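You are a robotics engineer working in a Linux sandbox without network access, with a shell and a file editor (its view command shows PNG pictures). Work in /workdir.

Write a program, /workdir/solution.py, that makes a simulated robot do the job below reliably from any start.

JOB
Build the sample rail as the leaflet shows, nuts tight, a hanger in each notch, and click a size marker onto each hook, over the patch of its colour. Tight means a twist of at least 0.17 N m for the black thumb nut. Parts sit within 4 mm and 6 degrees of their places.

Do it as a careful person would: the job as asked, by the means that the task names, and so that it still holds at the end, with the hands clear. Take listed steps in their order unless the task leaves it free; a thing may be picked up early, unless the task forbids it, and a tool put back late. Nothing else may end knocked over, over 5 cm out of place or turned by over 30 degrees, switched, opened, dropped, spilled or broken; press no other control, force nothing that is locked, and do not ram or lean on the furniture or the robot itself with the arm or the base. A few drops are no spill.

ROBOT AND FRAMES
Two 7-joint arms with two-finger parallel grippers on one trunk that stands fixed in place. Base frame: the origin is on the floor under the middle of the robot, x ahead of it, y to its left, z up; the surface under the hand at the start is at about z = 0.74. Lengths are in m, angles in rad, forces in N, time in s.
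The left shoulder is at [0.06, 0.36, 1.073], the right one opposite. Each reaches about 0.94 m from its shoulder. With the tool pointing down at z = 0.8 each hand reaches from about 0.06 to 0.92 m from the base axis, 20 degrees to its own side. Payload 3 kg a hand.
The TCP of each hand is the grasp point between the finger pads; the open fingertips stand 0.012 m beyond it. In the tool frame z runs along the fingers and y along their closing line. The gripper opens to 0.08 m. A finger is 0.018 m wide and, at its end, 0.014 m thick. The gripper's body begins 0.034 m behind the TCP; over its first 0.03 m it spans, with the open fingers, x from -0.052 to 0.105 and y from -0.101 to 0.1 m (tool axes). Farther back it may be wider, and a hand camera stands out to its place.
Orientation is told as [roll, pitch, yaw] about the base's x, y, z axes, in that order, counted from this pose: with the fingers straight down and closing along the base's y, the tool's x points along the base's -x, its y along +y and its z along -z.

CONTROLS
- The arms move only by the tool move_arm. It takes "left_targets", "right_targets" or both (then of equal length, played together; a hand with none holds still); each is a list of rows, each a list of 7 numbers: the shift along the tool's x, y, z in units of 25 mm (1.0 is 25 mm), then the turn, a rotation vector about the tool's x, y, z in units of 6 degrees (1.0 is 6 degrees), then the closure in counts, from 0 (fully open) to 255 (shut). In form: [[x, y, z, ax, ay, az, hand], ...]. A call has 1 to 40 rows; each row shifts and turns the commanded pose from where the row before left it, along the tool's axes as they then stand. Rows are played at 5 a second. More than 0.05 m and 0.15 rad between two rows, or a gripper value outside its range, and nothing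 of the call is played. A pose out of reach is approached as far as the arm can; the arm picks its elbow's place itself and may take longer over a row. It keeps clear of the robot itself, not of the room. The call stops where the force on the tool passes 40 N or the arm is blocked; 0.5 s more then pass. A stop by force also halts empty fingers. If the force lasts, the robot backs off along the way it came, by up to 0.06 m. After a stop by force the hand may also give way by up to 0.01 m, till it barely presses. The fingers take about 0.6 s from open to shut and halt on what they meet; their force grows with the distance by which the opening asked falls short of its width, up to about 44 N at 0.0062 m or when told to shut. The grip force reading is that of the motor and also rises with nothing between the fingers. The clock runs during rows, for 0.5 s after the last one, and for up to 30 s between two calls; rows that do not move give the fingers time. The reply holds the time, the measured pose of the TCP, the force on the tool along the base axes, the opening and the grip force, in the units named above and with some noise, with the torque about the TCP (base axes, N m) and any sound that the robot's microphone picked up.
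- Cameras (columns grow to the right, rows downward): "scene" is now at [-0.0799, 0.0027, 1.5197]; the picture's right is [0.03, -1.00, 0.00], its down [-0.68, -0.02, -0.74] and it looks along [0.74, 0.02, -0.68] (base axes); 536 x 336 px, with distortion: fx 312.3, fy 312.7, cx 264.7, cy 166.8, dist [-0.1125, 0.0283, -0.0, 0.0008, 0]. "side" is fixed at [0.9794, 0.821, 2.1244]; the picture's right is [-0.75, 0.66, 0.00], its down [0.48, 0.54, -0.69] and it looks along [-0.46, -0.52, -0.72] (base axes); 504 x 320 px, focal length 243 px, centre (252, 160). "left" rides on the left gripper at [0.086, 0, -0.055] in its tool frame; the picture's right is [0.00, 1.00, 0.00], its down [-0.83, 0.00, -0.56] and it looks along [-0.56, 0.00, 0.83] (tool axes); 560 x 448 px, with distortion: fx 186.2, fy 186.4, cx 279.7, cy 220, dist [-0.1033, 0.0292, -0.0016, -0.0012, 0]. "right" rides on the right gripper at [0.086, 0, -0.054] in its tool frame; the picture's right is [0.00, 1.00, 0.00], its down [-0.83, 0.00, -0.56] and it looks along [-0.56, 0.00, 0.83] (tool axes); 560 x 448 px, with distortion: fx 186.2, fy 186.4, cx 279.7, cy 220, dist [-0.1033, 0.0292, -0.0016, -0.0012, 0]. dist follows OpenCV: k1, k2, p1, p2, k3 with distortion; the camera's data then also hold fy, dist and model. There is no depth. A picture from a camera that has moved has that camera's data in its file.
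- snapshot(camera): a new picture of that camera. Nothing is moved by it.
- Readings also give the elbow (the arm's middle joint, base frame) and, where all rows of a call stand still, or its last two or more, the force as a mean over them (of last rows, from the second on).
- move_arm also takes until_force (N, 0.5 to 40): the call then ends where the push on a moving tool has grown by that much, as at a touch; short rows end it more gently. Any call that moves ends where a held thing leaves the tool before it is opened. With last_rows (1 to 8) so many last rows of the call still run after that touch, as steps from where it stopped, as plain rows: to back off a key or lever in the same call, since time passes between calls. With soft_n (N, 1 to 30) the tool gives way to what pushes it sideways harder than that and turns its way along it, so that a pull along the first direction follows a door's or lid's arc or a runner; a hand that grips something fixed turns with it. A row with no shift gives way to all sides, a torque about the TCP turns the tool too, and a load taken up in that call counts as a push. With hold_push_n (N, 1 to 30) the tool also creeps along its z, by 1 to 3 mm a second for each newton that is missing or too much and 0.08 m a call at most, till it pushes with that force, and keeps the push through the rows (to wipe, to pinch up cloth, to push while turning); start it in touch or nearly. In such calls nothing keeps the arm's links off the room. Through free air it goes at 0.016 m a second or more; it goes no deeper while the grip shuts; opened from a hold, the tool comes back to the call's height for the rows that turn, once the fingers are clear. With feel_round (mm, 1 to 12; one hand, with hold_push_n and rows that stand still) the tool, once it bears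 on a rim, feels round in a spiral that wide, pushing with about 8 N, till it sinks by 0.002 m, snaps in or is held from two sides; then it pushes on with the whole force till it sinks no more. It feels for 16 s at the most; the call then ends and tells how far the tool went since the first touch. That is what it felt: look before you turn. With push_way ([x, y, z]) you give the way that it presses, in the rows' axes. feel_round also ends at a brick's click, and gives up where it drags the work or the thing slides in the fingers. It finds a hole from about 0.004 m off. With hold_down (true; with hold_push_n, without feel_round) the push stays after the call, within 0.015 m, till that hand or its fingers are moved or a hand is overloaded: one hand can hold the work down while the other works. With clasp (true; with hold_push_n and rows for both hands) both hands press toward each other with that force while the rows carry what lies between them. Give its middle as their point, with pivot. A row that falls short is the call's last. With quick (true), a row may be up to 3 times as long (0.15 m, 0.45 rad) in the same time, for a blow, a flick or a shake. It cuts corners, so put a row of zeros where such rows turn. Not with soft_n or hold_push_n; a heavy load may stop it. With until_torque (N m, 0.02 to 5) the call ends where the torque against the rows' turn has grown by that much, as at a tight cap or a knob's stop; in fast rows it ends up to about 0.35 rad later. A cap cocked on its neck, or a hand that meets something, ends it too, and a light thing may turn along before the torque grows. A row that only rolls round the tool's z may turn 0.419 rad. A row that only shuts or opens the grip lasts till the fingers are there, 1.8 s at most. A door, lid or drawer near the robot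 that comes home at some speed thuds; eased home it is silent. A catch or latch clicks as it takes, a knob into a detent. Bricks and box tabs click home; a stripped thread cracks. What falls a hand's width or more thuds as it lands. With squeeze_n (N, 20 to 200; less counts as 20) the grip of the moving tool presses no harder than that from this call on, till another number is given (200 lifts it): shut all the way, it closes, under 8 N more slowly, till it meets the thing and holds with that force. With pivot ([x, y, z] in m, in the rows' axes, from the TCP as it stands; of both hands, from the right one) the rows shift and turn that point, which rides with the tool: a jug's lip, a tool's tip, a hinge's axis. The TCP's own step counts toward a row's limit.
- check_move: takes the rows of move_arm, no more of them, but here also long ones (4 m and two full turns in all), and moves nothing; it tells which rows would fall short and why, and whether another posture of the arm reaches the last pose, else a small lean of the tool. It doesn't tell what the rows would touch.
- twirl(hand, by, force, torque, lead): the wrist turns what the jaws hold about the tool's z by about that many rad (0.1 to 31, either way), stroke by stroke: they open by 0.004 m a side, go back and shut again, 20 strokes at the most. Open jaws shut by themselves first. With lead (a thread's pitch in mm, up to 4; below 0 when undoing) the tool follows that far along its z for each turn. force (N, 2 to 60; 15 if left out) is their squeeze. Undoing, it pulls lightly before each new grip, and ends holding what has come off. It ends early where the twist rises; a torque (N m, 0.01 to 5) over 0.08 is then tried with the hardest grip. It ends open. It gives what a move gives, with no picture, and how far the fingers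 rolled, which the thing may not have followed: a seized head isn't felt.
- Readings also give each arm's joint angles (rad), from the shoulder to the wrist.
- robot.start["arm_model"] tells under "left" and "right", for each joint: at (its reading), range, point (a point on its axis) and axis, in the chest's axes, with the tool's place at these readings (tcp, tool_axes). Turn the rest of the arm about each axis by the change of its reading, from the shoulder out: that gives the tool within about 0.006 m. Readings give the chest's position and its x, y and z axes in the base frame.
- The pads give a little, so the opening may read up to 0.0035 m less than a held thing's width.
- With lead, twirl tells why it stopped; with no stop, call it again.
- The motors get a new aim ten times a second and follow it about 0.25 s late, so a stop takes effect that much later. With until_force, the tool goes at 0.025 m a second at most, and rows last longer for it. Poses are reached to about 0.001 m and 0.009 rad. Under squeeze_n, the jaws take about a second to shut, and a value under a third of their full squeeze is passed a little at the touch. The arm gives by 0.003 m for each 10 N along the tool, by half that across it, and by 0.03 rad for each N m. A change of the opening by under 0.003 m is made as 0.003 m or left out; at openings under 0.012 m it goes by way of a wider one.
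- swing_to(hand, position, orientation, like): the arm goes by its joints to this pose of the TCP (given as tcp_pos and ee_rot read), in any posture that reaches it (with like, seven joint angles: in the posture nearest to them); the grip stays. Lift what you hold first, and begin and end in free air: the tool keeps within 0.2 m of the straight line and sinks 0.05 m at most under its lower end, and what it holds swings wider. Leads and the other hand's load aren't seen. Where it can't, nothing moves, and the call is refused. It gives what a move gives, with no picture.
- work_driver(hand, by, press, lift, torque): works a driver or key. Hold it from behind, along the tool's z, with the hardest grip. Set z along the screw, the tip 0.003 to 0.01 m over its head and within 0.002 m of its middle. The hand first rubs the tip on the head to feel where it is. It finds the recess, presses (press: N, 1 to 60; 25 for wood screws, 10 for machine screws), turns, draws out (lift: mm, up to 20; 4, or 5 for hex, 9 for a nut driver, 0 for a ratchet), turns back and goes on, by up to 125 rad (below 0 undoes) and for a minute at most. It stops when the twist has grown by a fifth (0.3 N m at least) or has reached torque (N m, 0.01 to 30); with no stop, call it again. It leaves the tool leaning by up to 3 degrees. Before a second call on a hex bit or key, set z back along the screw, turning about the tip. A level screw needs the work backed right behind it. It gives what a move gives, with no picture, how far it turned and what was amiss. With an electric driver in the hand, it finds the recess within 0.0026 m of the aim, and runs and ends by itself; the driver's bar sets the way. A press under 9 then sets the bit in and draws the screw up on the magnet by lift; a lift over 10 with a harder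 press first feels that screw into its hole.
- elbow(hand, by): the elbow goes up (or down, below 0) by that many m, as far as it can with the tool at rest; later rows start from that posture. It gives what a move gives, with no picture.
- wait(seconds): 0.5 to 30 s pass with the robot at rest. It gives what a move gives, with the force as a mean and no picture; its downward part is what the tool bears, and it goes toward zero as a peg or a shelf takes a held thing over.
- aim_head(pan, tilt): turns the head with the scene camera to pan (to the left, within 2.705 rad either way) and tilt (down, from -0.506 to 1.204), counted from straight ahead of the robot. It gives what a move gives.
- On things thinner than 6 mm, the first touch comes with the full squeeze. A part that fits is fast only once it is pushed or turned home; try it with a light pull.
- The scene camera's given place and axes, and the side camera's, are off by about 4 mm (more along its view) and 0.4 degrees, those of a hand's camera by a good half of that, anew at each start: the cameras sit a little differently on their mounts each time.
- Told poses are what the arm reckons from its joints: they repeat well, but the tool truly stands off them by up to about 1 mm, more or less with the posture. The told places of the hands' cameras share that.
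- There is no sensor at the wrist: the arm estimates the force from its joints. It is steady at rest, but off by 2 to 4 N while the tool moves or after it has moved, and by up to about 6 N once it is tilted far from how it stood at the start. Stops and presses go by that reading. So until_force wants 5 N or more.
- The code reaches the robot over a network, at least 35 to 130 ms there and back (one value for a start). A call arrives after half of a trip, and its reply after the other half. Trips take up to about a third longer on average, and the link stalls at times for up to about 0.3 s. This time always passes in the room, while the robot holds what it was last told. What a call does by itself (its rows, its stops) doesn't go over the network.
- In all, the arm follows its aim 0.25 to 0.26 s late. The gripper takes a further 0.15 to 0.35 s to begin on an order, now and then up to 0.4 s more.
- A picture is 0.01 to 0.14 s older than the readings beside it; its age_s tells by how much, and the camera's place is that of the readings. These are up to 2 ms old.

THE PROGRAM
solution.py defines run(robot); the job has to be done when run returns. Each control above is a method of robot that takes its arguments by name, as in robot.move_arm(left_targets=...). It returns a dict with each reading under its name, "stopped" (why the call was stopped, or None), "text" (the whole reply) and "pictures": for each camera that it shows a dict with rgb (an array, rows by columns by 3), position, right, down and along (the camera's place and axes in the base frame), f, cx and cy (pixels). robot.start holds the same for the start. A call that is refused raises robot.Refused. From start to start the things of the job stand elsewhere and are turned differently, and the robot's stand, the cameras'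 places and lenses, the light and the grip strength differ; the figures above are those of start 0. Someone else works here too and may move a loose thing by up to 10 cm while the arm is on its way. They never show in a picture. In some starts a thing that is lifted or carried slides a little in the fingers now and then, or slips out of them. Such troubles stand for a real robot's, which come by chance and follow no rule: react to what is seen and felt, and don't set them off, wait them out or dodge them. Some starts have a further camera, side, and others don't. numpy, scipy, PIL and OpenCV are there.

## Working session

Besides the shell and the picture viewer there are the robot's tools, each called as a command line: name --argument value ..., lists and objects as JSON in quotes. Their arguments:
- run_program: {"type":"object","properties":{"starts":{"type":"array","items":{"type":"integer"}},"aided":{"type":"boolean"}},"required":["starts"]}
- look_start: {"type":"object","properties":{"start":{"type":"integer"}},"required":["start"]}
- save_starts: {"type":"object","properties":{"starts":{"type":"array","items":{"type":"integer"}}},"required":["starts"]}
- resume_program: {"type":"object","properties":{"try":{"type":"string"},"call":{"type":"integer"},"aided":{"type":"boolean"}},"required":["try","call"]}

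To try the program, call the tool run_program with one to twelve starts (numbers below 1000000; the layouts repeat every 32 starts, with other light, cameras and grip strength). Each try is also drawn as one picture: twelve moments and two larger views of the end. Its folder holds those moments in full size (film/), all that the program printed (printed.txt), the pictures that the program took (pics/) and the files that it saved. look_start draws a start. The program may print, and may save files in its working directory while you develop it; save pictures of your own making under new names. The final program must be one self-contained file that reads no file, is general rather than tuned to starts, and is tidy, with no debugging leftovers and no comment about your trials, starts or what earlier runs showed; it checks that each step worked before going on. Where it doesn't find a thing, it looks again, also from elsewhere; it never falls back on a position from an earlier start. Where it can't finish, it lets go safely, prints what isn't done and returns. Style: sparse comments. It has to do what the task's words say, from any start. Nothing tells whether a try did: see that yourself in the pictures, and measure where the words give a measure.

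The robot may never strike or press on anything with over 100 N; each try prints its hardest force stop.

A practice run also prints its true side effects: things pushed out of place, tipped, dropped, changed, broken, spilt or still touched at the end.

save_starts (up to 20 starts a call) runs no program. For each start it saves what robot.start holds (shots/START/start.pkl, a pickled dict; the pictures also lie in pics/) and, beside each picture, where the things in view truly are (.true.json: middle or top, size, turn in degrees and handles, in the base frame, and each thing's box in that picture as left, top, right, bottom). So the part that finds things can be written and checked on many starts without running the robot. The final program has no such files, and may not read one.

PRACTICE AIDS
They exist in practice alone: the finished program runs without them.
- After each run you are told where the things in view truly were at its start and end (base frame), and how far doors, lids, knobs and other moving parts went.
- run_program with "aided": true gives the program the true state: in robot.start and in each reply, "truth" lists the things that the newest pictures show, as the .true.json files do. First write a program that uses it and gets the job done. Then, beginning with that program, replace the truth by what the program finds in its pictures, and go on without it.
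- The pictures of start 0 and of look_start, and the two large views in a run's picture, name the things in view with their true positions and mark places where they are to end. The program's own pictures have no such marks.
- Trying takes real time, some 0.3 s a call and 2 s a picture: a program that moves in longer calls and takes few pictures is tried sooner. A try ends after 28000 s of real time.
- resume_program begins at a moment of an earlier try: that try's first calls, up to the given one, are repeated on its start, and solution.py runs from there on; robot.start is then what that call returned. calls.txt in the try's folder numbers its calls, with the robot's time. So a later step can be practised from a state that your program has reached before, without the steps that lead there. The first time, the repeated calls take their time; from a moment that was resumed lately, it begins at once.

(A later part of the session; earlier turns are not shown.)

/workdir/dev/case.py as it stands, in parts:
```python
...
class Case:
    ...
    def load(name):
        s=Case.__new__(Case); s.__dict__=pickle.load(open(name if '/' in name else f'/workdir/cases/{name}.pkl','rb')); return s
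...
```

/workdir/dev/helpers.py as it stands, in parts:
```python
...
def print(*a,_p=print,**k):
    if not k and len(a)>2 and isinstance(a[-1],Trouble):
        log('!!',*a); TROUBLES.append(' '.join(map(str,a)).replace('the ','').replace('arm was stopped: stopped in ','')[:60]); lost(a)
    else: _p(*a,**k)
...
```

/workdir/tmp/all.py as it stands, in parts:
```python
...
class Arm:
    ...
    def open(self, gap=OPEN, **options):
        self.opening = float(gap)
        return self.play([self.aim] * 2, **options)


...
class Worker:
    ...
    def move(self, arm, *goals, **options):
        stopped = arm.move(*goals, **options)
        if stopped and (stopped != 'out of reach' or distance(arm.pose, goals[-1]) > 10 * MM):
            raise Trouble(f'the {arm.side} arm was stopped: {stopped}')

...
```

run_program --starts '[321,324,328,330,331,335,339,340,342,345,347,350]' --aided true

```text
start 321: the program ran to its end; ended at 1870 s after 854 calls; force stops 0; side effects: none; picture: runs/037_start321/film.png
truly, at the start (base frame, m): rail foot middle [0.753, -0.047, 0.759], turned -15.0 degrees; rail post middle [0.709, -0.244, 0.765], turned -90.0 degrees; rail post middle [0.709, -0.292, 0.765], turned -90.0 degrees; notched rail middle [0.751, -0.196, 0.765], turned 0.0 degrees; small hanger middle [0.813, 0.435, 0.812], turned -14.0 degrees; small hanger middle [0.804, 0.4, 0.812], turned -14.0 degrees; small hanger middle [0.796, 0.365, 0.812], turned -14.0 degrees; small hanger middle [0.787, 0.33, 0.812], turned -14.0 degrees; small hanger middle [0.778, 0.295, 0.812], turned -14.0 degrees; small hanger middle [0.77, 0.26, 0.812], turned -14.0 degrees; black thumb nut middle [0.876, -0.369, 0.754], turned -130.0 degrees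; black thumb nut middle [0.861, -0.296, 0.754], turned 180.0 degrees; yellow size marker middle [0.778, -0.349, 0.758], turned 0.0 degrees; orange size marker middle [0.587, -0.288, 0.756], turned -139.0 degrees; red size marker middle [0.832, -0.349, 0.758], turned 0.0 degrees; purple size marker middle [0.67, -0.349, 0.758], turned 0.0 degrees
truly, at the end (base frame, m): rail foot middle [0.671, 0.042, 0.759], turned 89.0 degrees; rail post middle [0.669, -0.105, 0.842], turned -1.0 degrees; rail post middle [0.673, 0.19, 0.842], turned -2.0 degrees; notched rail middle [0.671, 0.042, 0.918], turned 89.0 degrees; small hanger middle [0.672, 0.142, 0.872], turned 180.0 degrees; small hanger middle [0.671, 0.103, 0.872], turned 180.0 degrees; small hanger middle [0.67, 0.063, 0.872], turned 180.0 degrees; small hanger middle [0.67, 0.023, 0.872], turned 179.0 degrees; small hanger middle [0.669, -0.018, 0.872], turned 178.0 degrees; small hanger middle [0.669, -0.056, 0.872], turned 179.0 degrees; black thumb nut middle [0.673, 0.19, 0.929], turned -83.0 degrees; black thumb nut middle [0.669, -0.105, 0.929], turned 49.0 degrees; yellow size marker middle [0.669, -0.056, 0.94], turned -1.0 degrees; orange size marker middle [0.669, -0.018, 0.94], turned 179.0 degrees; red size marker middle [0.67, 0.023, 0.94], turned 0.0 degrees; purple size marker middle [0.67, 0.063, 0.94], turned 0.0 degrees
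JUDGE OK 2.0 1 2

start 324: the program ran to its end; ended at 1999 s after 1021 calls; force stops 0; side effects: none; picture: runs/037_start324/film.png
truly, at the start (base frame, m): rail foot middle [0.739, -0.099, 0.759], turned 164.0 degrees; rail post middle [0.697, -0.351, 0.765], turned -87.0 degrees; rail post middle [0.699, -0.399, 0.765], turned -87.0 degrees; notched rail middle [0.736, -0.301, 0.765], turned 3.0 degrees; small hanger middle [0.745, 0.36, 0.812], turned 19.0 degrees; small hanger middle [0.757, 0.326, 0.812], turned 19.0 degrees; small hanger middle [0.768, 0.292, 0.812], turned 19.0 degrees; small hanger middle [0.78, 0.258, 0.812], turned 19.0 degrees; small hanger middle [0.792, 0.224, 0.812], turned 19.0 degrees; small hanger middle [0.804, 0.19, 0.812], turned 19.0 degrees; black thumb nut middle [0.867, -0.333, 0.754], turned -56.0 degrees; black thumb nut middle [0.83, -0.488, 0.748], turned 21.0 degrees; yellow size marker middle [0.771, -0.452, 0.758], turned 3.0 degrees; orange size marker middle [0.582, -0.395, 0.756], turned 125.0 degrees; red size marker middle [0.831, -0.391, 0.756], turned 27.0 degrees; purple size marker middle [0.63, -0.467, 0.756], turned -20.0 degrees
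truly, at the end (base frame, m): rail foot middle [0.637, -0.036, 0.759], turned 96.0 degrees; rail post middle [0.653, -0.183, 0.842], turned 6.0 degrees; rail post middle [0.62, 0.111, 0.842], turned 5.0 degrees; notched rail middle [0.638, -0.035, 0.918], turned 96.0 degrees; small hanger middle [0.626, 0.065, 0.872], turned -174.0 degrees; small hanger middle [0.63, 0.024, 0.872], turned -174.0 degrees; small hanger middle [0.636, -0.014, 0.872], turned -175.0 degrees; small hanger middle [0.64, -0.054, 0.872], turned -174.0 degrees; small hanger middle [0.644, -0.094, 0.872], turned -174.0 degrees; small hanger middle [0.648, -0.134, 0.872], turned -174.0 degrees; black thumb nut middle [0.62, 0.111, 0.929], turned -14.0 degrees; black thumb nut middle [0.653, -0.183, 0.932], turned -173.0 degrees; yellow size marker middle [0.648, -0.134, 0.94], turned 7.0 degrees; orange size marker middle [0.644, -0.094, 0.94], turned -174.0 degrees; red size marker middle [0.64, -0.054, 0.94], turned 6.0 degrees; purple size marker middle [0.636, -0.014, 0.94], turned 5.0 degrees
JUDGE ['nut[0.0, -1.0, 3.0]a0t0'] 2.4 1 3

start 328: the program ran to its end; ended at 2624 s after 1230 calls; force stops 0; side effects: none; picture: runs/037_start328/film.png
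truly, at the start (base frame, m): rail foot middle [0.758, 0.012, 0.759], turned 38.0 degrees; rail post middle [0.713, -0.25, 0.765], turned -90.0 degrees; rail post middle [0.713, -0.298, 0.765], turned -90.0 degrees; notched rail middle [0.755, -0.202, 0.765], turned 0.0 degrees; small hanger middle [0.759, 0.462, 0.812], turned -6.0 degrees; small hanger middle [0.755, 0.426, 0.812], turned -6.0 degrees; small hanger middle [0.751, 0.39, 0.812], turned -6.0 degrees; small hanger middle [0.747, 0.354, 0.812], turned -6.0 degrees; small hanger middle [0.743, 0.319, 0.812], turned -6.0 degrees; small hanger middle [0.739, 0.283, 0.812], turned -6.0 degrees; black thumb nut middle [0.865, -0.248, 0.754], turned 180.0 degrees; black thumb nut middle [0.865, -0.302, 0.754], turned 180.0 degrees; yellow size marker middle [0.797, -0.335, 0.756], turned -104.0 degrees; orange size marker middle [0.585, -0.377, 0.754], turned 123.0 degrees; red size marker middle [0.765, -0.396, 0.753], turned 82.0 degrees; purple size marker middle [0.649, -0.395, 0.753], turned 52.0 degrees
truly, at the end (base frame, m): rail foot middle [0.667, 0.048, 0.759], turned 92.0 degrees; rail post middle [0.671, -0.1, 0.842], turned 2.0 degrees; rail post middle [0.662, 0.195, 0.842], turned 2.0 degrees; notched rail middle [0.667, 0.047, 0.918], turned 92.0 degrees; small hanger middle [0.664, 0.149, 0.872], turned -179.0 degrees; small hanger middle [0.666, 0.109, 0.872], turned -179.0 degrees; small hanger middle [0.667, 0.069, 0.872], turned -179.0 degrees; small hanger middle [0.668, 0.029, 0.872], turned -179.0 degrees; small hanger middle [0.669, -0.011, 0.872], turned 180.0 degrees; small hanger middle [0.671, -0.051, 0.872], turned -179.0 degrees; black thumb nut middle [0.671, -0.1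, 0.929], turned 138.0 degrees; black thumb nut middle [0.662, 0.195, 0.929], turned 177.0 degrees; yellow size marker middle [0.671, -0.051, 0.94], turned -179.0 degrees; orange size marker middle [0.669, -0.011, 0.94], turned -179.0 degrees; red size marker middle [0.668, 0.029, 0.94], turned -180.0 degrees; purple size marker middle [0.667, 0.069, 0.94], turned 1.0 degrees
JUDGE OK 1.5 2 8

start 330: the program ran to its end; ended at 3150 s after 1744 calls; force stops 0; side effects: none; picture: runs/037_start330/film.png
truly, at the start (base frame, m): rail foot middle [0.689, -0.064, 0.759], turned -104.0 degrees; rail post middle [0.713, -0.35, 0.765], turned -90.0 degrees; rail post middle [0.713, -0.398, 0.765], turned -90.0 degrees; notched rail middle [0.755, -0.302, 0.765], turned 0.0 degrees; small hanger middle [0.712, 0.37, 0.812], turned 3.0 degrees; small hanger middle [0.714, 0.334, 0.812], turned 3.0 degrees; small hanger middle [0.716, 0.298, 0.812], turned 3.0 degrees; small hanger middle [0.717, 0.262, 0.812], turned 3.0 degrees; small hanger middle [0.719, 0.226, 0.812], turned 3.0 degrees; small hanger middle [0.721, 0.19, 0.812], turned 3.0 degrees; black thumb nut middle [0.865, -0.348, 0.754], turned 180.0 degrees; black thumb nut middle [0.844, -0.391, 0.754], turned 9.0 degrees; yellow size marker middle [0.643, -0.492, 0.754], turned 118.0 degrees; orange size marker middle [0.578, -0.382, 0.753], turned 135.0 degrees; red size marker middle [0.879, -0.472, 0.756], turned 42.0 degrees; purple size marker middle [0.694, -0.5, 0.752], turned 80.0 degrees
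truly, at the end (base frame, m): rail foot middle [0.659, -0.06, 0.759], turned -93.0 degrees; rail post middle [0.666, 0.088, 0.842], turned -4.0 degrees; rail post middle [0.652, -0.208, 0.842], turned -94.0 degrees; notched rail middle [0.66, -0.059, 0.918], turned 87.0 degrees; small hanger middle [0.665, 0.041, 0.872], turned -3.0 degrees; small hanger middle [0.663, 0.001, 0.872], turned -3.0 degrees; small hanger middle [0.661, -0.039, 0.872], turned -3.0 degrees; small hanger middle [0.659, -0.079, 0.872], turned -2.0 degrees; small hanger middle [0.657, -0.119, 0.872], turned -2.0 degrees; small hanger middle [0.655, -0.159, 0.872], turned -3.0 degrees; black thumb nut middle [0.666, 0.088, 0.929], turned 162.0 degrees; black thumb nut middle [0.652, -0.208, 0.929], turned -42.0 degrees; yellow size marker middle [0.662, 0.043, 0.947], turned 178.0 degrees; orange size marker middle [0.663, 0.001, 0.94], turned 178.0 degrees; red size marker middle [0.661, -0.039, 0.94], turned 177.0 degrees; purple size marker middle [0.659, -0.079, 0.94], turned -2.0 degrees
JUDGE ['yellow[-3.0, -2.0, 7.0]a1t180'] 1.5 1 12

start 331: the program ran to its end; ended at 2153 s after 1055 calls; force stops 0; side effects: none; picture: runs/037_start331/film.png
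truly, at the start (base frame, m): rail foot middle [0.754, -0.061, 0.759], turned -82.0 degrees; rail post middle [0.703, -0.347, 0.765], turned -90.0 degrees; rail post middle [0.703, -0.395, 0.765], turned -90.0 degrees; notched rail middle [0.745, -0.299, 0.765], turned 0.0 degrees; small hanger middle [0.777, 0.362, 0.812], turned -19.0 degrees; small hanger middle [0.766, 0.328, 0.812], turned -19.0 degrees; small hanger middle [0.754, 0.294, 0.812], turned -19.0 degrees; small hanger middle [0.743, 0.26, 0.812], turned -19.0 degrees; small hanger middle [0.731, 0.226, 0.812], turned -19.0 degrees; small hanger middle [0.72, 0.192, 0.812], turned -19.0 degrees; black thumb nut middle [0.843, -0.345, 0.754], turned 8.0 degrees; black thumb nut middle [0.855, -0.398, 0.754], turned -180.0 degrees; yellow size marker middle [0.668, -0.5, 0.751], turned -146.0 degrees; orange size marker middle [0.586, -0.473, 0.756], turned -17.0 degrees; red size marker middle [0.777, -0.495, 0.753], turned -122.0 degrees; purple size marker middle [0.664, -0.452, 0.758], turned 0.0 degrees
truly, at the end (base frame, m): rail foot middle [0.642, -0.013, 0.759], turned 95.0 degrees; rail post middle [0.655, -0.161, 0.842], turned 4.0 degrees; rail post middle [0.63, 0.134, 0.842], turned 4.0 degrees; notched rail middle [0.643, -0.012, 0.918], turned 95.0 degrees; small hanger middle [0.635, 0.087, 0.872], turned -175.0 degrees; small hanger middle [0.639, 0.047, 0.872], turned -175.0 degrees; small hanger middle [0.642, 0.007, 0.872], turned -175.0 degrees; small hanger middle [0.646, -0.034, 0.872], turned -175.0 degrees; small hanger middle [0.648, -0.072, 0.872], turned -176.0 degrees; small hanger middle [0.652, -0.112, 0.872], turned -175.0 degrees; black thumb nut middle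 [0.655, -0.161, 0.929], turned 60.0 degrees; black thumb nut middle [0.63, 0.134, 0.929], turned -100.0 degrees; yellow size marker middle [0.652, -0.112, 0.94], turned 5.0 degrees; orange size marker middle [0.648, -0.072, 0.94], turned 5.0 degrees; red size marker middle [0.646, -0.034, 0.94], turned -175.0 degrees; purple size marker middle [0.642, 0.007, 0.94], turned 5.0 degrees
JUDGE OK 2.5 1 3

start 335: the program ran to its end; ended at 3107 s after 1296 calls; force stops 2, the hardest at 52 N; side effects: none; picture: runs/037_start335/film.png
truly, at the start (base frame, m): rail foot middle [0.767, 0.088, 0.759], turned -60.0 degrees; rail post middle [0.713, -0.2, 0.765], turned -90.0 degrees; rail post middle [0.713, -0.248, 0.765], turned -90.0 degrees; notched rail middle [0.755, -0.152, 0.765], turned 0.0 degrees; small hanger middle [0.813, 0.485, 0.812], turned -1.0 degrees; small hanger middle [0.813, 0.45, 0.812], turned -1.0 degrees; small hanger middle [0.813, 0.414, 0.812], turned -1.0 degrees; small hanger middle [0.812, 0.378, 0.812], turned -1.0 degrees; small hanger middle [0.812, 0.342, 0.812], turned -1.0 degrees; small hanger middle [0.812, 0.306, 0.812], turned -1.0 degrees; black thumb nut middle [0.865, -0.198, 0.754], turned 180.0 degrees; black thumb nut middle [0.895, -0.254, 0.754], turned 49.0 degrees; yellow size marker middle [0.782, -0.305, 0.758], turned 0.0 degrees; orange size marker middle [0.62, -0.305, 0.758], turned 0.0 degrees; red size marker middle [0.836, -0.305, 0.758], turned 0.0 degrees; purple size marker middle [0.724, -0.285, 0.756], turned 15.0 degrees
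truly, at the end (base frame, m): rail foot middle [0.66, 0.067, 0.759], turned 93.0 degrees; rail post middle [0.669, -0.081, 0.842], turned 4.0 degrees; rail post middle [0.652, 0.214, 0.842], turned 3.0 degrees; notched rail middle [0.662, 0.067, 0.918], turned 93.0 degrees; small hanger middle [0.814, 0.485, 0.812], turned 0.0 degrees; small hanger middle [0.655, 0.167, 0.872], turned -176.0 degrees; small hanger middle [0.769, 0.129, 0.747], turned 133.0 degrees; small hanger middle [0.661, 0.087, 0.872], turned -176.0 degrees; small hanger middle [0.663, 0.047, 0.872], turned -177.0 degrees; small hanger middle [0.665, 0.007, 0.872], turned -179.0 degrees; black thumb nut middle [0.669, -0.081, 0.929], turned 132.0 degrees; black thumb nut middle [0.687, 0.059, 0.761], turned 28.0 degrees; yellow size marker middle [0.782, -0.305, 0.758], turned 0.0 degrees; orange size marker middle [0.665, 0.007, 0.94], turned 3.0 degrees; red size marker middle [0.723, -0.068, 0.759], turned 3.0 degrees; purple size marker middle [0.661, 0.087, 0.94], turned -176.0 degrees
JUDGE ['nut[-157.0, -27.0, -168.0]a0t90', 'hanger0[40.0, -2.0, -0.0]a2t0'] 2.0 2 23

start 339: the program ran to its end; ended at 2560 s after 1368 calls; force stops 0; side effects: none; picture: runs/037_start339/film.png
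truly, at the start (base frame, m): rail foot middle [0.734, -0.055, 0.759], turned 57.0 degrees; rail post middle [0.718, -0.343, 0.765], turned -92.0 degrees; rail post middle [0.716, -0.391, 0.765], turned -92.0 degrees; notched rail middle [0.762, -0.297, 0.765], turned -2.0 degrees; small hanger middle [0.737, 0.353, 0.812], turned 9.0 degrees; small hanger middle [0.742, 0.318, 0.812], turned 9.0 degrees; small hanger middle [0.748, 0.282, 0.812], turned 9.0 degrees; small hanger middle [0.753, 0.247, 0.812], turned 9.0 degrees; small hanger middle [0.759, 0.211, 0.812], turned 9.0 degrees; small hanger middle [0.764, 0.176, 0.812], turned 9.0 degrees; black thumb nut middle [0.87, -0.348, 0.754], turned 178.0 degrees; black thumb nut middle [0.808, -0.495, 0.746], turned -72.0 degrees; yellow size marker middle [0.898, -0.43, 0.756], turned 83.0 degrees; orange size marker middle [0.621, -0.444, 0.758], turned -2.0 degrees; red size marker middle [0.836, -0.453, 0.758], turned -2.0 degrees; purple size marker middle [0.679, -0.468, 0.756], turned -65.0 degrees
truly, at the end (base frame, m): rail foot middle [0.643, -0.052, 0.759], turned 86.0 degrees; rail post middle [0.634, -0.199, 0.842], turned -4.0 degrees; rail post middle [0.652, 0.096, 0.842], turned 85.0 degrees; notched rail middle [0.643, -0.051, 0.918], turned 87.0 degrees; small hanger middle [0.65, 0.049, 0.872], turned 177.0 degrees; small hanger middle [0.647, 0.009, 0.872], turned 177.0 degrees; small hanger middle [0.644, -0.031, 0.872], turned 176.0 degrees; small hanger middle [0.642, -0.071, 0.872], turned 176.0 degrees; small hanger middle [0.64, -0.111, 0.872], turned 176.0 degrees; small hanger middle [0.638, -0.151, 0.872], turned 176.0 degrees; black thumb nut middle [0.634, -0.199,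 0.929], turned 123.0 degrees; black thumb nut middle [0.652, 0.096, 0.929], turned 101.0 degrees; yellow size marker middle [0.638, -0.151, 0.94], turned -4.0 degrees; orange size marker middle [0.64, -0.111, 0.94], turned -4.0 degrees; red size marker middle [0.642, -0.071, 0.94], turned -4.0 degrees; purple size marker middle [0.644, -0.031, 0.94], turned 176.0 degrees
JUDGE OK 2.1 1 7

start 340: the program ran to its end; ended at 2658 s after 1295 calls; force stops 1, the hardest at 40 N; side effects: none; picture: runs/037_start340/film.png
truly, at the start (base frame, m): rail foot middle [0.756, 0.102, 0.759], turned 176.0 degrees; rail post middle [0.694, -0.21, 0.765], turned -85.0 degrees; rail post middle [0.698, -0.258, 0.765], turned -85.0 degrees; notched rail middle [0.693, -0.148, 0.765], turned -171.0 degrees; small hanger middle [0.789, 0.513, 0.812], turned -19.0 degrees; small hanger middle [0.777, 0.479, 0.812], turned -19.0 degrees; small hanger middle [0.765, 0.445, 0.812], turned -19.0 degrees; small hanger middle [0.753, 0.411, 0.812], turned -19.0 degrees; small hanger middle [0.742, 0.377, 0.812], turned -19.0 degrees; small hanger middle [0.73, 0.342, 0.812], turned -19.0 degrees; black thumb nut middle [0.822, -0.193, 0.754], turned 14.0 degrees; black thumb nut middle [0.875, -0.191, 0.754], turned -71.0 degrees; yellow size marker middle [0.772, -0.309, 0.758], turned 5.0 degrees; orange size marker middle [0.611, -0.323, 0.758], turned 5.0 degrees; red size marker middle [0.866, -0.292, 0.756], turned -65.0 degrees; purple size marker middle [0.657, -0.302, 0.756], turned 5.0 degrees
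truly, at the end (base frame, m): rail foot middle [0.633, 0.058, 0.759], turned 85.0 degrees; rail post middle [0.62, -0.09, 0.842], turned -6.0 degrees; rail post middle [0.646, 0.205, 0.842], turned -6.0 degrees; notched rail middle [0.634, 0.059, 0.918], turned 85.0 degrees; small hanger middle [0.643, 0.16, 0.872], turned 175.0 degrees; small hanger middle [0.639, 0.117, 0.872], turned 174.0 degrees; small hanger middle [0.636, 0.078, 0.872], turned 175.0 degrees; small hanger middle [0.632, 0.039, 0.872], turned 174.0 degrees; small hanger middle [0.628, -0.002, 0.872], turned 174.0 degrees; small hanger middle [0.625, -0.041, 0.872], turned 174.0 degrees; black thumb nut middle [0.62, -0.09, 0.929], turned -12.0 degrees; black thumb nut middle [0.646, 0.205, 0.929], turned -26.0 degrees; yellow size marker middle [0.625, -0.041, 0.94], turned -6.0 degrees; orange size marker middle [0.628, -0.002, 0.94], turned -5.0 degrees; red size marker middle [0.632, 0.039, 0.94], turned -6.0 degrees; purple size marker middle [0.636, 0.078, 0.94], turned 175.0 degrees
JUDGE OK 2.7 1 5

start 342: the program ran to its end; ended at 2574 s after 1285 calls; force stops 0; side effects: none; picture: runs/037_start342/film.png
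truly, at the start (base frame, m): rail foot middle [0.746, 0.077, 0.759], turned 159.0 degrees; rail post middle [0.705, -0.139, 0.765], turned -90.0 degrees; rail post middle [0.705, -0.187, 0.765], turned -90.0 degrees; notched rail middle [0.747, -0.091, 0.765], turned 0.0 degrees; small hanger middle [0.7, 0.567, 0.812], turned 16.0 degrees; small hanger middle [0.709, 0.533, 0.812], turned 16.0 degrees; small hanger middle [0.719, 0.498, 0.812], turned 16.0 degrees; small hanger middle [0.729, 0.463, 0.812], turned 16.0 degrees; small hanger middle [0.738, 0.428, 0.812], turned 16.0 degrees; small hanger middle [0.748, 0.394, 0.812], turned 16.0 degrees; black thumb nut middle [0.837, -0.252, 0.754], turned -152.0 degrees; black thumb nut middle [0.857, -0.192, 0.754], turned 180.0 degrees; yellow size marker middle [0.851, -0.153, 0.756], turned -94.0 degrees; orange size marker middle [0.612, -0.225, 0.756], turned -105.0 degrees; red size marker middle [0.882, -0.271, 0.756], turned 2.0 degrees; purple size marker middle [0.698, -0.293, 0.748], turned 179.0 degrees
truly, at the end (base frame, m): rail foot middle [0.628, 0.128, 0.759], turned 98.0 degrees; rail post middle [0.648, -0.018, 0.842], turned 8.0 degrees; rail post middle [0.608, 0.275, 0.842], turned -83.0 degrees; notched rail middle [0.627, 0.129, 0.918], turned 98.0 degrees; small hanger middle [0.614, 0.227, 0.872], turned -172.0 degrees; small hanger middle [0.62, 0.19, 0.872], turned -172.0 degrees; small hanger middle [0.625, 0.149, 0.872], turned -172.0 degrees; small hanger middle [0.631, 0.109, 0.872], turned -173.0 degrees; small hanger middle [0.636, 0.07, 0.872], turned -173.0 degrees; small hanger middle [0.642, 0.031, 0.872], turned -172.0 degrees; black thumb nut middle [0.608, 0.274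, 0.929], turned -100.0 degrees; black thumb nut middle [0.648, -0.018, 0.929], turned 154.0 degrees; yellow size marker middle [0.642, 0.031, 0.94], turned -172.0 degrees; orange size marker middle [0.636, 0.07, 0.94], turned -173.0 degrees; red size marker middle [0.631, 0.109, 0.94], turned -173.0 degrees; purple size marker middle [0.625, 0.149, 0.94], turned -172.0 degrees
JUDGE OK 2.6 1 8

start 345: the program ran to its end; ended at 2150 s after 982 calls; force stops 0; side effects: none; picture: runs/037_start345/film.png
truly, at the start (base frame, m): rail foot middle [0.65, 0.039, 0.759], turned 86.0 degrees; rail post middle [0.713, -0.25, 0.765], turned -90.0 degrees; rail post middle [0.713, -0.298, 0.765], turned -90.0 degrees; notched rail middle [0.755, -0.202, 0.765], turned 0.0 degrees; small hanger middle [0.779, 0.464, 0.812], turned -18.0 degrees; small hanger middle [0.768, 0.429, 0.812], turned -18.0 degrees; small hanger middle [0.756, 0.395, 0.812], turned -18.0 degrees; small hanger middle [0.745, 0.361, 0.812], turned -18.0 degrees; small hanger middle [0.734, 0.327, 0.812], turned -18.0 degrees; small hanger middle [0.722, 0.293, 0.812], turned -18.0 degrees; black thumb nut middle [0.865, -0.248, 0.754], turned 180.0 degrees; black thumb nut middle [0.865, -0.302, 0.754], turned 180.0 degrees; yellow size marker middle [0.734, -0.409, 0.75], turned 7.0 degrees; orange size marker middle [0.926, -0.372, 0.754], turned 108.0 degrees; red size marker middle [0.836, -0.355, 0.758], turned 0.0 degrees; purple size marker middle [0.674, -0.355, 0.758], turned 0.0 degrees
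truly, at the end (base frame, m): rail foot middle [0.647, 0.011, 0.759], turned 86.0 degrees; rail post middle [0.636, -0.136, 0.842], turned -5.0 degrees; rail post middle [0.657, 0.159, 0.842], turned -4.0 degrees; notched rail middle [0.647, 0.011, 0.918], turned 86.0 degrees; small hanger middle [0.654, 0.112, 0.872], turned 177.0 degrees; small hanger middle [0.651, 0.071, 0.872], turned 176.0 degrees; small hanger middle [0.649, 0.032, 0.872], turned 176.0 degrees; small hanger middle [0.645, -0.009, 0.872], turned 177.0 degrees; small hanger middle [0.643, -0.05, 0.872], turned -177.0 degrees; small hanger middle [0.641, -0.089, 0.872], turned 176.0 degrees; black thumb nut middle [0.636, -0.136, 0.929], turned 134.0 degrees; black thumb nut middle [0.671, -0.147, 0.755], turned 68.0 degrees; yellow size marker middle [0.641, -0.089, 0.94], turned -4.0 degrees; orange size marker middle [0.926, -0.372, 0.754], turned 107.0 degrees; red size marker middle [0.645, -0.009, 0.94], turned -3.0 degrees; purple size marker middle [0.649, 0.032, 0.94], turned -4.0 degrees
JUDGE ['nut[-295.0, 1.0, 0.0]a0t0', 'hanger1[-1.0, -0.0, 0.0]a7t0'] 1.2 1 13

start 347: the program ran to its end; ended at 1936 s after 881 calls; force stops 0; side effects: none; picture: runs/037_start347/film.png
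truly, at the start (base frame, m): rail foot middle [0.744, 0.056, 0.759], turned 147.0 degrees; rail post middle [0.713, -0.25, 0.765], turned -90.0 degrees; rail post middle [0.713, -0.298, 0.765], turned -90.0 degrees; notched rail middle [0.755, -0.202, 0.765], turned 0.0 degrees; small hanger middle [0.731, 0.451, 0.812], turned -12.0 degrees; small hanger middle [0.724, 0.416, 0.812], turned -12.0 degrees; small hanger middle [0.716, 0.38, 0.812], turned -12.0 degrees; small hanger middle [0.709, 0.345, 0.812], turned -12.0 degrees; small hanger middle [0.701, 0.31, 0.812], turned -12.0 degrees; small hanger middle [0.694, 0.275, 0.812], turned -12.0 degrees; black thumb nut middle [0.837, -0.243, 0.754], turned 37.0 degrees; black thumb nut middle [0.875, -0.394, 0.748], turned -132.0 degrees; yellow size marker middle [0.725, -0.337, 0.756], turned 168.0 degrees; orange size marker middle [0.622, -0.339, 0.756], turned -130.0 degrees; red size marker middle [0.799, -0.365, 0.756], turned -40.0 degrees; purple size marker middle [0.674, -0.355, 0.758], turned 0.0 degrees
truly, at the end (base frame, m): rail foot middle [0.655, 0.028, 0.759], turned 101.0 degrees; rail post middle [0.684, -0.117, 0.842], turned 11.0 degrees; rail post middle [0.625, 0.173, 0.842], turned 10.0 degrees; notched rail middle [0.654, 0.029, 0.918], turned 102.0 degrees; small hanger middle [0.634, 0.127, 0.872], turned -168.0 degrees; small hanger middle [0.642, 0.088, 0.872], turned -168.0 degrees; small hanger middle [0.651, 0.047, 0.872], turned -167.0 degrees; small hanger middle [0.659, 0.008, 0.872], turned -168.0 degrees; small hanger middle [0.667, -0.03, 0.872], turned -169.0 degrees; small hanger middle [0.676, -0.07, 0.872], turned -168.0 degrees; black thumb nut middle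 [0.684, -0.117, 0.929], turned -43.0 degrees; black thumb nut middle [0.625, 0.173, 0.929], turned -26.0 degrees; yellow size marker middle [0.676, -0.07, 0.94], turned -168.0 degrees; orange size marker middle [0.667, -0.03, 0.94], turned -168.0 degrees; red size marker middle [0.659, 0.008, 0.94], turned 12.0 degrees; purple size marker middle [0.651, 0.047, 0.94], turned 13.0 degrees
JUDGE OK 2.1 2 1

start 350: the program ran to its end; ended at 2365 s after 1099 calls; force stops 0; side effects: none; picture: runs/037_start350/film.png
truly, at the start (base frame, m): rail foot middle [0.754, 0.007, 0.759], turned 152.0 degrees; rail post middle [0.713, -0.25, 0.765], turned -90.0 degrees; rail post middle [0.713, -0.298, 0.765], turned -90.0 degrees; notched rail middle [0.755, -0.202, 0.765], turned 0.0 degrees; small hanger middle [0.746, 0.468, 0.812], turned 15.0 degrees; small hanger middle [0.755, 0.433, 0.812], turned 15.0 degrees; small hanger middle [0.764, 0.398, 0.812], turned 15.0 degrees; small hanger middle [0.773, 0.363, 0.812], turned 15.0 degrees; small hanger middle [0.782, 0.328, 0.812], turned 15.0 degrees; small hanger middle [0.791, 0.293, 0.812], turned 15.0 degrees; black thumb nut middle [0.739, -0.342, 0.754], turned -23.0 degrees; black thumb nut middle [0.875, -0.243, 0.754], turned 70.0 degrees; yellow size marker middle [0.782, -0.355, 0.758], turned 0.0 degrees; orange size marker middle [0.603, -0.356, 0.756], turned 47.0 degrees; red size marker middle [0.836, -0.355, 0.758], turned 0.0 degrees; purple size marker middle [0.653, -0.341, 0.756], turned -161.0 degrees
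truly, at the end (base frame, m): rail foot middle [0.667, 0.031, 0.759], turned 88.0 degrees; rail post middle [0.663, -0.117, 0.842], turned -2.0 degrees; rail post middle [0.671, 0.179, 0.842], turned -92.0 degrees; notched rail middle [0.668, 0.031, 0.918], turned 88.0 degrees; small hanger middle [0.671, 0.131, 0.872], turned 178.0 degrees; small hanger middle [0.67, 0.091, 0.872], turned 179.0 degrees; small hanger middle [0.668, 0.051, 0.872], turned 177.0 degrees; small hanger middle [0.667, 0.012, 0.872], turned 178.0 degrees; small hanger middle [0.666, -0.029, 0.872], turned 178.0 degrees; small hanger middle [0.665, -0.069, 0.872], turned 177.0 degrees; black thumb nut middle [0.663, -0.117, 0.929], turned -44.0 degrees; black thumb nut middle [0.671, 0.179, 0.929], turned 144.0 degrees; yellow size marker middle [0.665, -0.069, 0.94], turned 177.0 degrees; orange size marker middle [0.666, -0.029, 0.94], turned -2.0 degrees; red size marker middle [0.667, 0.012, 0.94], turned -2.0 degrees; purple size marker middle [0.668, 0.051, 0.94], turned 177.0 degrees
JUDGE ['green unseen'] 1.5 1 9
```

```bash
cd /workdir; for r in runs/037_*; do echo "== $r"; grep -h '!!\|forced$\|DROP' $r/log.txt | sed -e 's/ from .* truth/ ->/' -e 's/arm was stopped: //' -e 's/stopped in row//' | cut -c1-125 | awk '/forced$/{next} {print}' | grep -v 'forced: left' ; done
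```

```text
== runs/037_start321
518#250p54   DROP nut -> [([876, -369, 754], -130.0, 0), ([582, -155, 746], 124.0, 0)]
1013#356p78 !! tight nut 2 - the nut is not tight: the grip shut on nothing
== runs/037_start324
331#165p37   DROP rail -> [([636, -35, 918], 96.0, 0)]
449#219p53   DROP nut -> [([867, -333, 754], -56.0, 0), ([829, -366, 754], 20.0, 180)]
907#341p82 !! hanger 0 - the hanger does not go into its notch
== runs/037_start328
105#41p9 !! foot - the foot did not follow
741#292p65   DROP nut -> [([671, -101, 929], 137.0, 0), ([660, 195, 936], -126.0, 30)]
1135#393p91 !! hanger 1 - the hanger does not go into its notch
1338#508p115 !! hanger 4 - the left  22 (left hand): the held thing left the tool; the commanded pose is now the measured one
1340#510p116   DROP hanger -> [([724, 226, 768], 100.0, 74)]
1442#549p128 !! hanger 4 - the hanger is not where it should be
1619#632p146 !! hanger 5 - the left  5 (left hand): the held thing left the tool; the commanded pose is now the measured one
1621#634p147   DROP hanger -> []
1721#686p160 !! marker 0 - no grip on the yellow will do
1776#707p168 !! marker 0 - no grip on the yellow will do
== runs/037_start330
170#77p20   DROP post -> [([667, 88, 842], -3.0, 0), ([713, -253, 768], 122.0, 105)]
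244#103p29 !! post 2 - the post is not where it should be
360#139p44 !! post 2 - no grip on the post will do
496#201p63 !! rail - the right  3 (right hand): the held thing left the tool; the commanded pose is now the measured one
499#203p64   DROP rail -> [([755, -303, 765], 0.0, 0)]
852#306p92 !! nut 2 - the nut is not where it should be
1289#454p125 !! hanger 2 - the left  5 (left hand): the held thing left the tool; the commanded pose is now the measured one
1291#456p126   DROP hanger -> [([719, 233, 769], 3.0, 90)]
1440#526p143 !! hanger 1 - the left  3 (left hand): the held thing left the tool; the commanded pose is now the measured one
1442#528p144   DROP hanger -> []
1814#752p187   DROP blue -> []
2071#921p217   DROP purple -> [([667, -476, 758], 59.0, 0)]
2734#1395p299 !! marker 0 - the yellow does not go into its seat
2880#1518p322 !! marker 0 - the yellow does not go into its seat
3028#1639p345 !! marker 0 - the yellow does not go into its seat
== runs/037_start331
518#266p53   DROP rail -> [([642, -14, 931], 96.0, 5)]
666#342p73   DROP nut -> [([707, -218, 746], -13.0, 0), ([855, -398, 754], -180.0, 0)]
1611#681p138   DROP yellow -> [([672, -395, 758], -116.0, 0)]
== runs/037_start335
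334#172p33   DROP post -> [([713, -199, 765], -90.0, 90), ([713, -248, 765], -90.0, 90)]
822#343p77   DROP nut -> [([669, -81, 929], 133.0, 0), ([687, 59, 761], 28.0, 90)]
940#382p93 !! nut 2 - no nut is to be seen
1006#408p102 !! nut 2 - the nut is not where it should be
1071#431p111 !! nut 2 - the nut is not where it should be
1071#431p111 !! SKIP nut 2
1158#469p120 !! hanger 0 - the hanger does not go into its notch
1287#514p131 !! hanger 0 - the left  6 (left hand): the held thing left the tool; the commanded pose is now the measured one
1289#516p132   DROP hanger -> [([721, 259, 760], -3.0, 96)]
1444#561p148 !! hanger 0 - there is no clear way for the left arm
1448#562p148 !! hanger 0 - there is no clear way for the left arm
1590#606p160 !! hanger 0 - the hanger is not between the pads
1590#606p160 !! SKIP hanger 0
1604#609p160 !! hanger 1 - the left  30 (left hand): the held thing left the tool; the commanded pose is now the measured one
1607#611p161   DROP hanger -> [([761, 231, 756], -7.0, 101)]
1880#739p189   DROP hanger -> [([769, 129, 747], 133.0, 87)]
1997#780p204 !! hanger 4 - no grip on the hanger will do
2064#803p213 !! hanger 4 - no grip on the hanger will do
2064#803p213 !! SKIP hanger 4
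2149#837p222   DROP hanger -> [([740, 324, 775], 77.0, 69), ([769, 129, 747], 133.0, 87)]
2382#945p249   DROP red -> [([723, -68, 759], 3.0, 0)]
2455#971p257 !! marker 2 - no grip on the red will do
2569#1021p272 !! marker 3 - the purple is not where it should be
2962#1222p320 !! marker 2 - no grip on the red will do
2962#1222p320 !! SKIP marker 2
== runs/037_start339
265#131p28   DROP post -> [([634, -200, 842], -4.0, 0), ([634, -153, 758], -46.0, 90)]
1307#522p114   DROP yellow -> [([716, -237, 748], 5.0, 90)]
1573#703p151 !! marker 0 - the yellow does not go into its seat
1644#739p162 !! marker 1 - the right  3 (right hand): the held thing left the tool; the commanded pose is now the measured on
1646#741p163   DROP orange -> [([620, -443, 758], -4.0, 0)]
2072#1006p221 !! marker 5 - the green is not where it should be
2287#1169p256 !! marker 0 - the yellow does not go into its seat
2346#1205p266 !! marker 0 - the right  9 (right hand): the held thing left the tool; the commanded pose is now the measured o
2348#1207p267   DROP yellow -> [([703, -380, 762], -41.0, 90)]
== runs/037_start340
299#147p27   DROP post -> [([697, -79, 756], -51.0, 95), ([698, -258, 765], -85.0, 90)]
519#250p54   DROP rail -> [([625, 7, 756], -116.0, 90)]
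941#393p84 !! nut 2 - the nut is not where it should be
1259#475p103 !! hanger 0 - the hanger does not go into its notch
2278#1046p224   DROP blue -> []
== runs/037_start342
320#167p33 !! post 2 - the right  3 (right hand): the held thing left the tool; the commanded pose is now the measured one
322#169p34   DROP post -> [([648, -18, 842], 8.0, 0), ([704, -188, 765], -90.0, 90)]
776#335p71   DROP nut -> [([837, -251, 754], -153.0, 0), ([649, -18, 929], 153.0, 0)]
854#367p80 !! nut 2 - the nut is not where it should be
1336#545p119   DROP hanger -> [([685, 264, 756], 107.0, 92)]
1696#748p161   DROP orange -> [([599, -216, 758], -104.0, 0)]
1816#815p177 !! marker 2 - the right  4 (right hand): the held thing left the tool; the commanded pose is now the measured on
1818#817p178   DROP red -> [([882, -272, 756], 3.0, 90)]
2058#957p211   DROP purple -> [([672, -215, 758], -42.0, 180)]
2284#1091p243   DROP blue -> []
== runs/037_start345
158#78p19 !! post 2 - the right  3 (right hand): the held thing left the tool; the commanded pose is now the measured one
160#80p20   DROP post -> [([636, -136, 842], -4.0, 0), ([713, -299, 765], -90.0, 90)]
247#114p30 !! post 2 - the right  3 (right hand): the held thing left the tool; the commanded pose is now the measured one
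249#116p31   DROP post -> [([636, -136, 842], -4.0, 0), ([717, -299, 765], -90.0, 90)]
679#265p68 !! nut 2 - the right  11 (right hand): the held thing left the tool; the commanded pose is now the measured one
681#267p69   DROP nut -> [([636, -136, 929], 134.0, 0), ([667, -145, 755], 116.0, 0)]
801#306p84 !! nut 2 - no grip on the nut will do
882#331p93 !! nut 2 - no grip on the nut will do
882#331p93 !! SKIP nut 2
1096#438p116 !! hanger 3 - the left  4 (left hand): the held thing left the tool; the commanded pose is now the measured one
1098#440p117   DROP hanger -> []
1402#603p155 !! marker 1 - no grip on the orange will do
1469#622p162 !! marker 1 - no grip on the orange will do
1715#747p190 !! marker 4 - the right  12 (right hand): the held thing left the tool; the commanded pose is now the measured o
1717#749p191   DROP blue -> []
1824#798p204 !! marker 4 - the right  1 (right hand): the held thing left the tool; the commanded pose is now the measured on
1826#800p205   DROP blue -> []
1985#883p223 !! marker 1 - no grip on the orange will do
1985#883p223 !! SKIP marker 1
== runs/037_start347
989#340p74   DROP hanger -> [([727, 144, 751], -131.0, 88)]
== runs/037_start350
284#143p30   DROP post -> [([662, -117, 842], -2.0, 0), ([732, 107, 758], -177.0, 90)]
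499#254p58 !! nut 1 - the nut slipped out
501#256p59   DROP nut -> [([663, -117, 935], -26.0, 0), ([875, -243, 754], 70.0, 0)]
794#314p75 !! nut 2 - the right  4 (right hand): the held thing left the tool; the commanded pose is now the measured one
796#316p76   DROP nut -> [([662, -117, 929], -44.0, 0), ([876, -243, 754], 68.0, 0)]
1364#539p128   DROP yellow -> [([666, -69, 941], -2.0, 0)]
1541#637p152   DROP orange -> [([615, -284, 756], -2.0, 90)]
2121#969p223   DROP green -> []
2166#993p231 !! marker 5 - no grip on the green will do
2224#1014p239 !! marker 5 - no grip on the green will do
2224#1014p239 !! SKIP marker 5
```

```bash
cd /workdir; awk -F'#' '$1>=440 && $1<=720' runs/037_start324/log.txt | cut -c1-175 | grep -v 'swing\|survey'; python - <<'EOF'
import pickle
print([q for q in pickle.load(open('runs/037_start324/end_truth.pkl','rb')) if 'nut' in q['name']][:2])
EOF
```

```text
440#214p52   grasp gap22.6 34.0 r[829, -489, 758] lean[-20, -2] spin-91
441#215p52   picked [1. 0. 0.] [0. 0. 2.] tilt-20 -> r[650, -185, 945] lean[35, -20] spin60 cpu1.2
445#216p52    ['heard: thud'] [[0.6, -0.5, 0.4]]
447#217p52   forced
447#217p52 !! nut 1 - the right arm was stopped: forced: left the tool
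449#219p53   DROP nut from [830.0, -487.8, 747.7] [20.2, -2.6, -0.1] at [737.6, -334.5, 927.7] [31.2, -10.1, 75.5] truth [([867, -333, 754], -56.0, 0), ([829, -366, 754], 20.0
499#236p58 == nut 1 cpu128 [-0.3, 0.2]
507#240p60   refit 2 s0.65  post [651, -182, 842] err[-1.7, 0.6, 0.1] y94.8 t0.4 /y6 t0
514#244p62   refit 2 s0.49 [0.65, 0.61, 0.37] nut [828, -365, 754] err[-1.5, 1.0, 0.0] y-0.7 t0.0 /y20 t180
514#244p62   refit 2 s0.72 c0.3 red [831, -390, 756] err[-0.4, 1.1, 0.0] y26.8 t90.0 /y27 t90
514#244p62   refit 2 s0.74 [0.78, 0.59, 0.48] nut [866, -332, 754] err[-0.9, 1.1, 0.0] y-0.0 t0.0 /y-56 t0
523#247p63   refine 3 s0.54  nut [828, -364, 754] err[-1.2, 1.7, 0.0] y-0.7 t0.0 /y20 t180
528#250p63   grasp gap23.6 34.2 r[828, -365, 764] lean[9, 5] spin-61
529#251p63   picked [0.9 0.5 0. ] [0. 0. 2.] tilt10 -> r[651, -183, 944] lean[5, 9] spin-30 cpu1.4
532#253p64   hold [0.64 0.5 ] gap23.6 d[-1.2, -0.1, 2.2][0.0, -2.9, 0.0] nut [652, -183, 959] err[-1.2, 1.0, -2.0] y30.0 t3.1 /y51 t180 | before [-1.9, 1.5, 0.4]
538#258p64   insert [0. 0.] [ 0.2 -0.2 -2. ] [-0.9 -0.3  4.8] [ 0.   -0.16 -0.05]
540#261p65   refine 1 s0.68  nut [651, -182, 935] err[-1.9, 2.3, -0.3] y30.1 t5.4 /y51 t180
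542#262p65 == tight nut 1 cpu136 [-0.3, 0.4]
551#267p67   refit 2 s0.61  nut [652, -183, 931] err[-0.6, 1.2, -4.4] y30.0 t3.6 /y51 t180
630#272p67   twirl 16.005 8 the twist at the wrist rose to the torque asked for ['stopped: the twist at the wrist rose to the torque asked for'] [ 0.6524 -0.1826  0.9389]
631#274p68   refine 1 s0.70  nut [652, -183, 928] err[-0.7, 0.1, -3.7] y30.1 t5.1 /y-175 t180
632#275p68 == nut 2 cpu137 [-0.3, 0.3]
643#280p70   refit 2 s0.69  post [620, 112, 842] err[0.3, 0.8, 0.0] y95.3 t0.3 /y6 t0
656#286p72   refit 2 s0.74 [0.81, 0.61, 0.47] nut [866, -332, 754] err[-0.9, 1.2, 0.0] y-0.2 t0.0 /y-56 t0
663#289p73   refine 3 s0.77  nut [866, -332, 754] err[-1.1, 1.1, 0.0] y-0.2 t0.0 /y-56 t0
668#292p73   grasp gap22.3 33.7 r[866, -331, 766] lean[3, -10] spin15
669#293p73   picked [-0.3  1.   0. ] [0. 0. 2.] tilt-10 -> r[620, 112, 947] lean[10, -3] spin75 cpu1.2
673#295p74   hold [0.65 0.6 ] gap22.3 d[0.0, 0.0, 0.0][0.0, 0.0, 0.0] nut [619, 112, 960] err[-0.7, 0.0, -0.8] y60.0 t0.3 /y6 t1 | before [-0.7, 0.0, -0.8]
679#300p74   insert [0. 0.] [ 0.8  0.3 -0.1] [-2.1 -1.3  8. ] [-0.06 -0.04  0.02]
683#303p75   refine 1 s0.62  nut [619, 111, 934] err[-0.8, 0.0, -0.6] y60.0 t3.4 /y6 t0
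684#304p75 == tight nut 2 cpu143 [-0.1, 0.4]
694#309p77   refit 2 s0.70  nut [620, 112, 935] err[0.1, 1.1, -0.2] y60.1 t3.6 /y6 t0
[{'name': 'black thumb nut', 'centre': [0.62, 0.111, 0.929], 'size': [0.025, 0.025, 0.012], 'yaw': -14.0, 'tilt': 0, 'foot_top_z': [0.923, 0.935]}, {'name': 'black thumb nut', 'centre': [0.653, -0.183, 0.932], 'size': [0.025, 0.025, 0.012], 'yaw': -173.0, 'tilt': 180, 'foot_top_z': [0.926, 0.938]}]
```

```bash
cd /workdir; cat dev/case.py; cat dev/tclose.py; cat tmp/sv1.py; sed -n 1,30p dev/mont.py
```

```text
"""recorded vision cases: records(run) -> list; Case(run,rec) or Case.load(name): .scene .views .overview .truth"""
import sys; sys.path.insert(0,'/workdir/dev')
from sv import *
import os,functools
SHAPES=dict(foot=FOOT,post=POST,rail=RAIL,nut=NUT,hanger=HANGER,board=BOARD,rack=RACK,pegs=PEGS,leaflet=LEAFLET,clutter=CLUTTER,**dict.fromkeys(COLOURS,MARKER)); KEY=dict(rail='notched',hanger='small')
def stream(f):
    f=open(f,'rb')
    try:
        while True: yield pickle.load(f)
    except (EOFError,pickle.UnpicklingError): return
def records(run): return list(stream(f'/workdir/runs/{run}/cases.pkl'))
@functools.lru_cache(4)
def truths(run):
    T=list(stream(f'/workdir/runs/{run}/truths.pkl')); return {p:t for c,p,cam,t in T}
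@functools.lru_cache(4)
def pics(run): return [None]+sorted((f for f in glob.glob(f'/workdir/runs/{run}/pics/*.png') if not f.split('/')[-1].startswith('000')),key=lambda n:int(n.split('/')[-1].split('_')[0]))
class Case:
    def __init__(s,run,rec):
        s.run,s.rec=run,rec; ids=[p[0] for p in rec['pics']]+[rec['last']]*(rec['kind']=='survey')
        s.raw=[(json.load(open(pics(run)[k][:-4]+'.json')),open(pics(run)[k],'rb').read()) for k in ids]
        s.truth=list({(q['name'],*np.round(np.array(q['centre'])/.006)):q for k in ids for q in truths(run).get(k,[])}.values())
    def save(s,name): pickle.dump(s.__dict__,open(f'/workdir/cases/{name}.pkl','wb'))
    @staticmethod
    def load(name):
        s=Case.__new__(Case); s.__dict__=pickle.load(open(name if '/' in name else f'/workdir/cases/{name}.pkl','rb')); return s
    def picture(s,k): return dict(s.raw[k][0],rgb=cv2.imdecode(np.frombuffer(s.raw[k][1],np.uint8),1)[:,:,::-1].copy())
    def views(s):
        V=[]
        for k,(_,side,gap) in enumerate(s.rec['pics']):
            mount,lens=s.rec['cams'][side]; v=View(s.picture(k),mount); v.tool=v.told@inv(lens); v.blocks=gripper(v.tool,gap)[:-1]; V.append(v)
        return V
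    @property
    def overview(s): return View(s.picture(-1))
    def scene(s):
        S=Scene(); T=lambda t:t and Thing(t[0],SHAPES[t[0]],t[1].copy(),t[2]); r=s.rec
        S.things,S.front,S.patches,S.expected=[T(t) for t in r['things']],r['front'],r['patches'],T(r['expected']); return S
    def true(s,name,near=None):
        T=[q for q in s.truth if KEY.get(name,name) in q['name']]
        return T if near is None else min(T,key=lambda q:np.linalg.norm(near-np.array(q['centre'])),default=None)
    def cmp(s,t):
        q=s.true(t.name,t.centre); me=f'{t.name} {np.round(t.centre*1e3).astype(int).tolist()} y{heading(t.pose[:3,0])/DEG:.0f} t{np.arccos(np.clip(t.pose[2,2],-1,1))/DEG:.0f}'
        return me+(f" err{np.round((t.centre-q['centre'])*1e3,1).tolist()} /y{q['yaw']:.0f} t{q['tilt']}" if q else '')
"""refit on close cases from perturbed truth: tclose.py KINDS"""
import sys; sys.path.insert(0,'/workdir/dev')
from case import *
rng=np.random.default_rng(1); ims=[]
for f in sorted(glob.glob('/workdir/cases/*close*.pkl')):
    c=Case.load(f); q=c.rec['truth']; nm=next(n for n in('post','nut','rail') if KEY.get(n,n) in q['name'])
    if nm not in sys.argv[1].split(','): continue
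    for k in range(2):
        S=c.scene(); S.things=[t for t in S.things if t.name!=nm or t.built]; sh=SHAPES[nm]; p=np.array(q['centre'])+rng.normal(size=3)*(.003,.003,.001)
        yaw=(q['yaw']+rng.normal())*DEG
        pose=flat(*p,yaw+90*DEG)@LYING[POST][0] if nm=='post' else flat(*p,yaw)@turn(X,np.pi*k)
        t=Thing(nm,sh,pose@frame(-sh.middle)); S.things.append(t); t0=time.time(); s=S.refit(t,c.views)
        print(f.split('/')[-1][:-4],f'{time.time()-t0:.0f}s {s:.2f}',c.cmp(t))
    ims+=[cv2.resize(draw(v,[(sh,t.pose)],s=3,pad=40,gain=1.5,text=f.split('/')[-1][:-4]),(260,260)) for v in c.views]
while len(ims)%6: ims.append(ims[0]*0)
cv2.imwrite('/workdir/tmp/a.png',np.vstack([np.hstack(ims[k:k+6]) for k in range(0,len(ims),6)]))
import sys; sys.path.insert(0,'/workdir/dev')
from case import *
for run in sys.argv[1:]:
    for i,r in enumerate(records(run)):
        n=f"{run.split('start')[1]}_{r['kind']}{i}"; Case(run,r).save(n); q=r.get('truth'); print(n,q and (q['name'],q['centre'],q['yaw'],q['tilt']))
import sys,cv2,numpy as np,glob
def mont(files,out,cols=3,s=1.0,crop=None):
    ims=[]
    for f in files:
        im=cv2.imread(f) if isinstance(f,str) else f
        if crop: im=im[crop[1]:crop[3],crop[0]:crop[2]]
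        im=cv2.resize(im,None,fx=s,fy=s,interpolation=cv2.INTER_CUBIC if s>=1 else cv2.INTER_AREA)
        if isinstance(f,str): cv2.putText(im,f.split('/')[-1][:-4],(3,14),0,0.5,(0,255,255),1)
        ims.append(im)
    H=max(i.shape[0] for i in ims);W=max(i.shape[1] for i in ims)
    o=np.zeros((H*((len(ims)+cols-1)//cols),W*cols,3),np.uint8)
    for k,i in enumerate(ims): o[k//cols*H:k//cols*H+i.shape[0],k%cols*W:k%cols*W+i.shape[1]]=i
    cv2.imwrite(out,o)
if __name__=='__main__':
    import argparse
    a=argparse.ArgumentParser(); a.add_argument('f',nargs='+'); a.add_argument('-o',default='/workdir/tmp/a.png'); a.add_argument('-c',type=int,default=3); a.add_argument('-s',type=float,default=1); a.add_argument('-r',default=None)
    a=a.parse_args(); mont(a.f,a.o,a.c,a.s,[int(x) for x in a.r.split(',')] if a.r else None)
```

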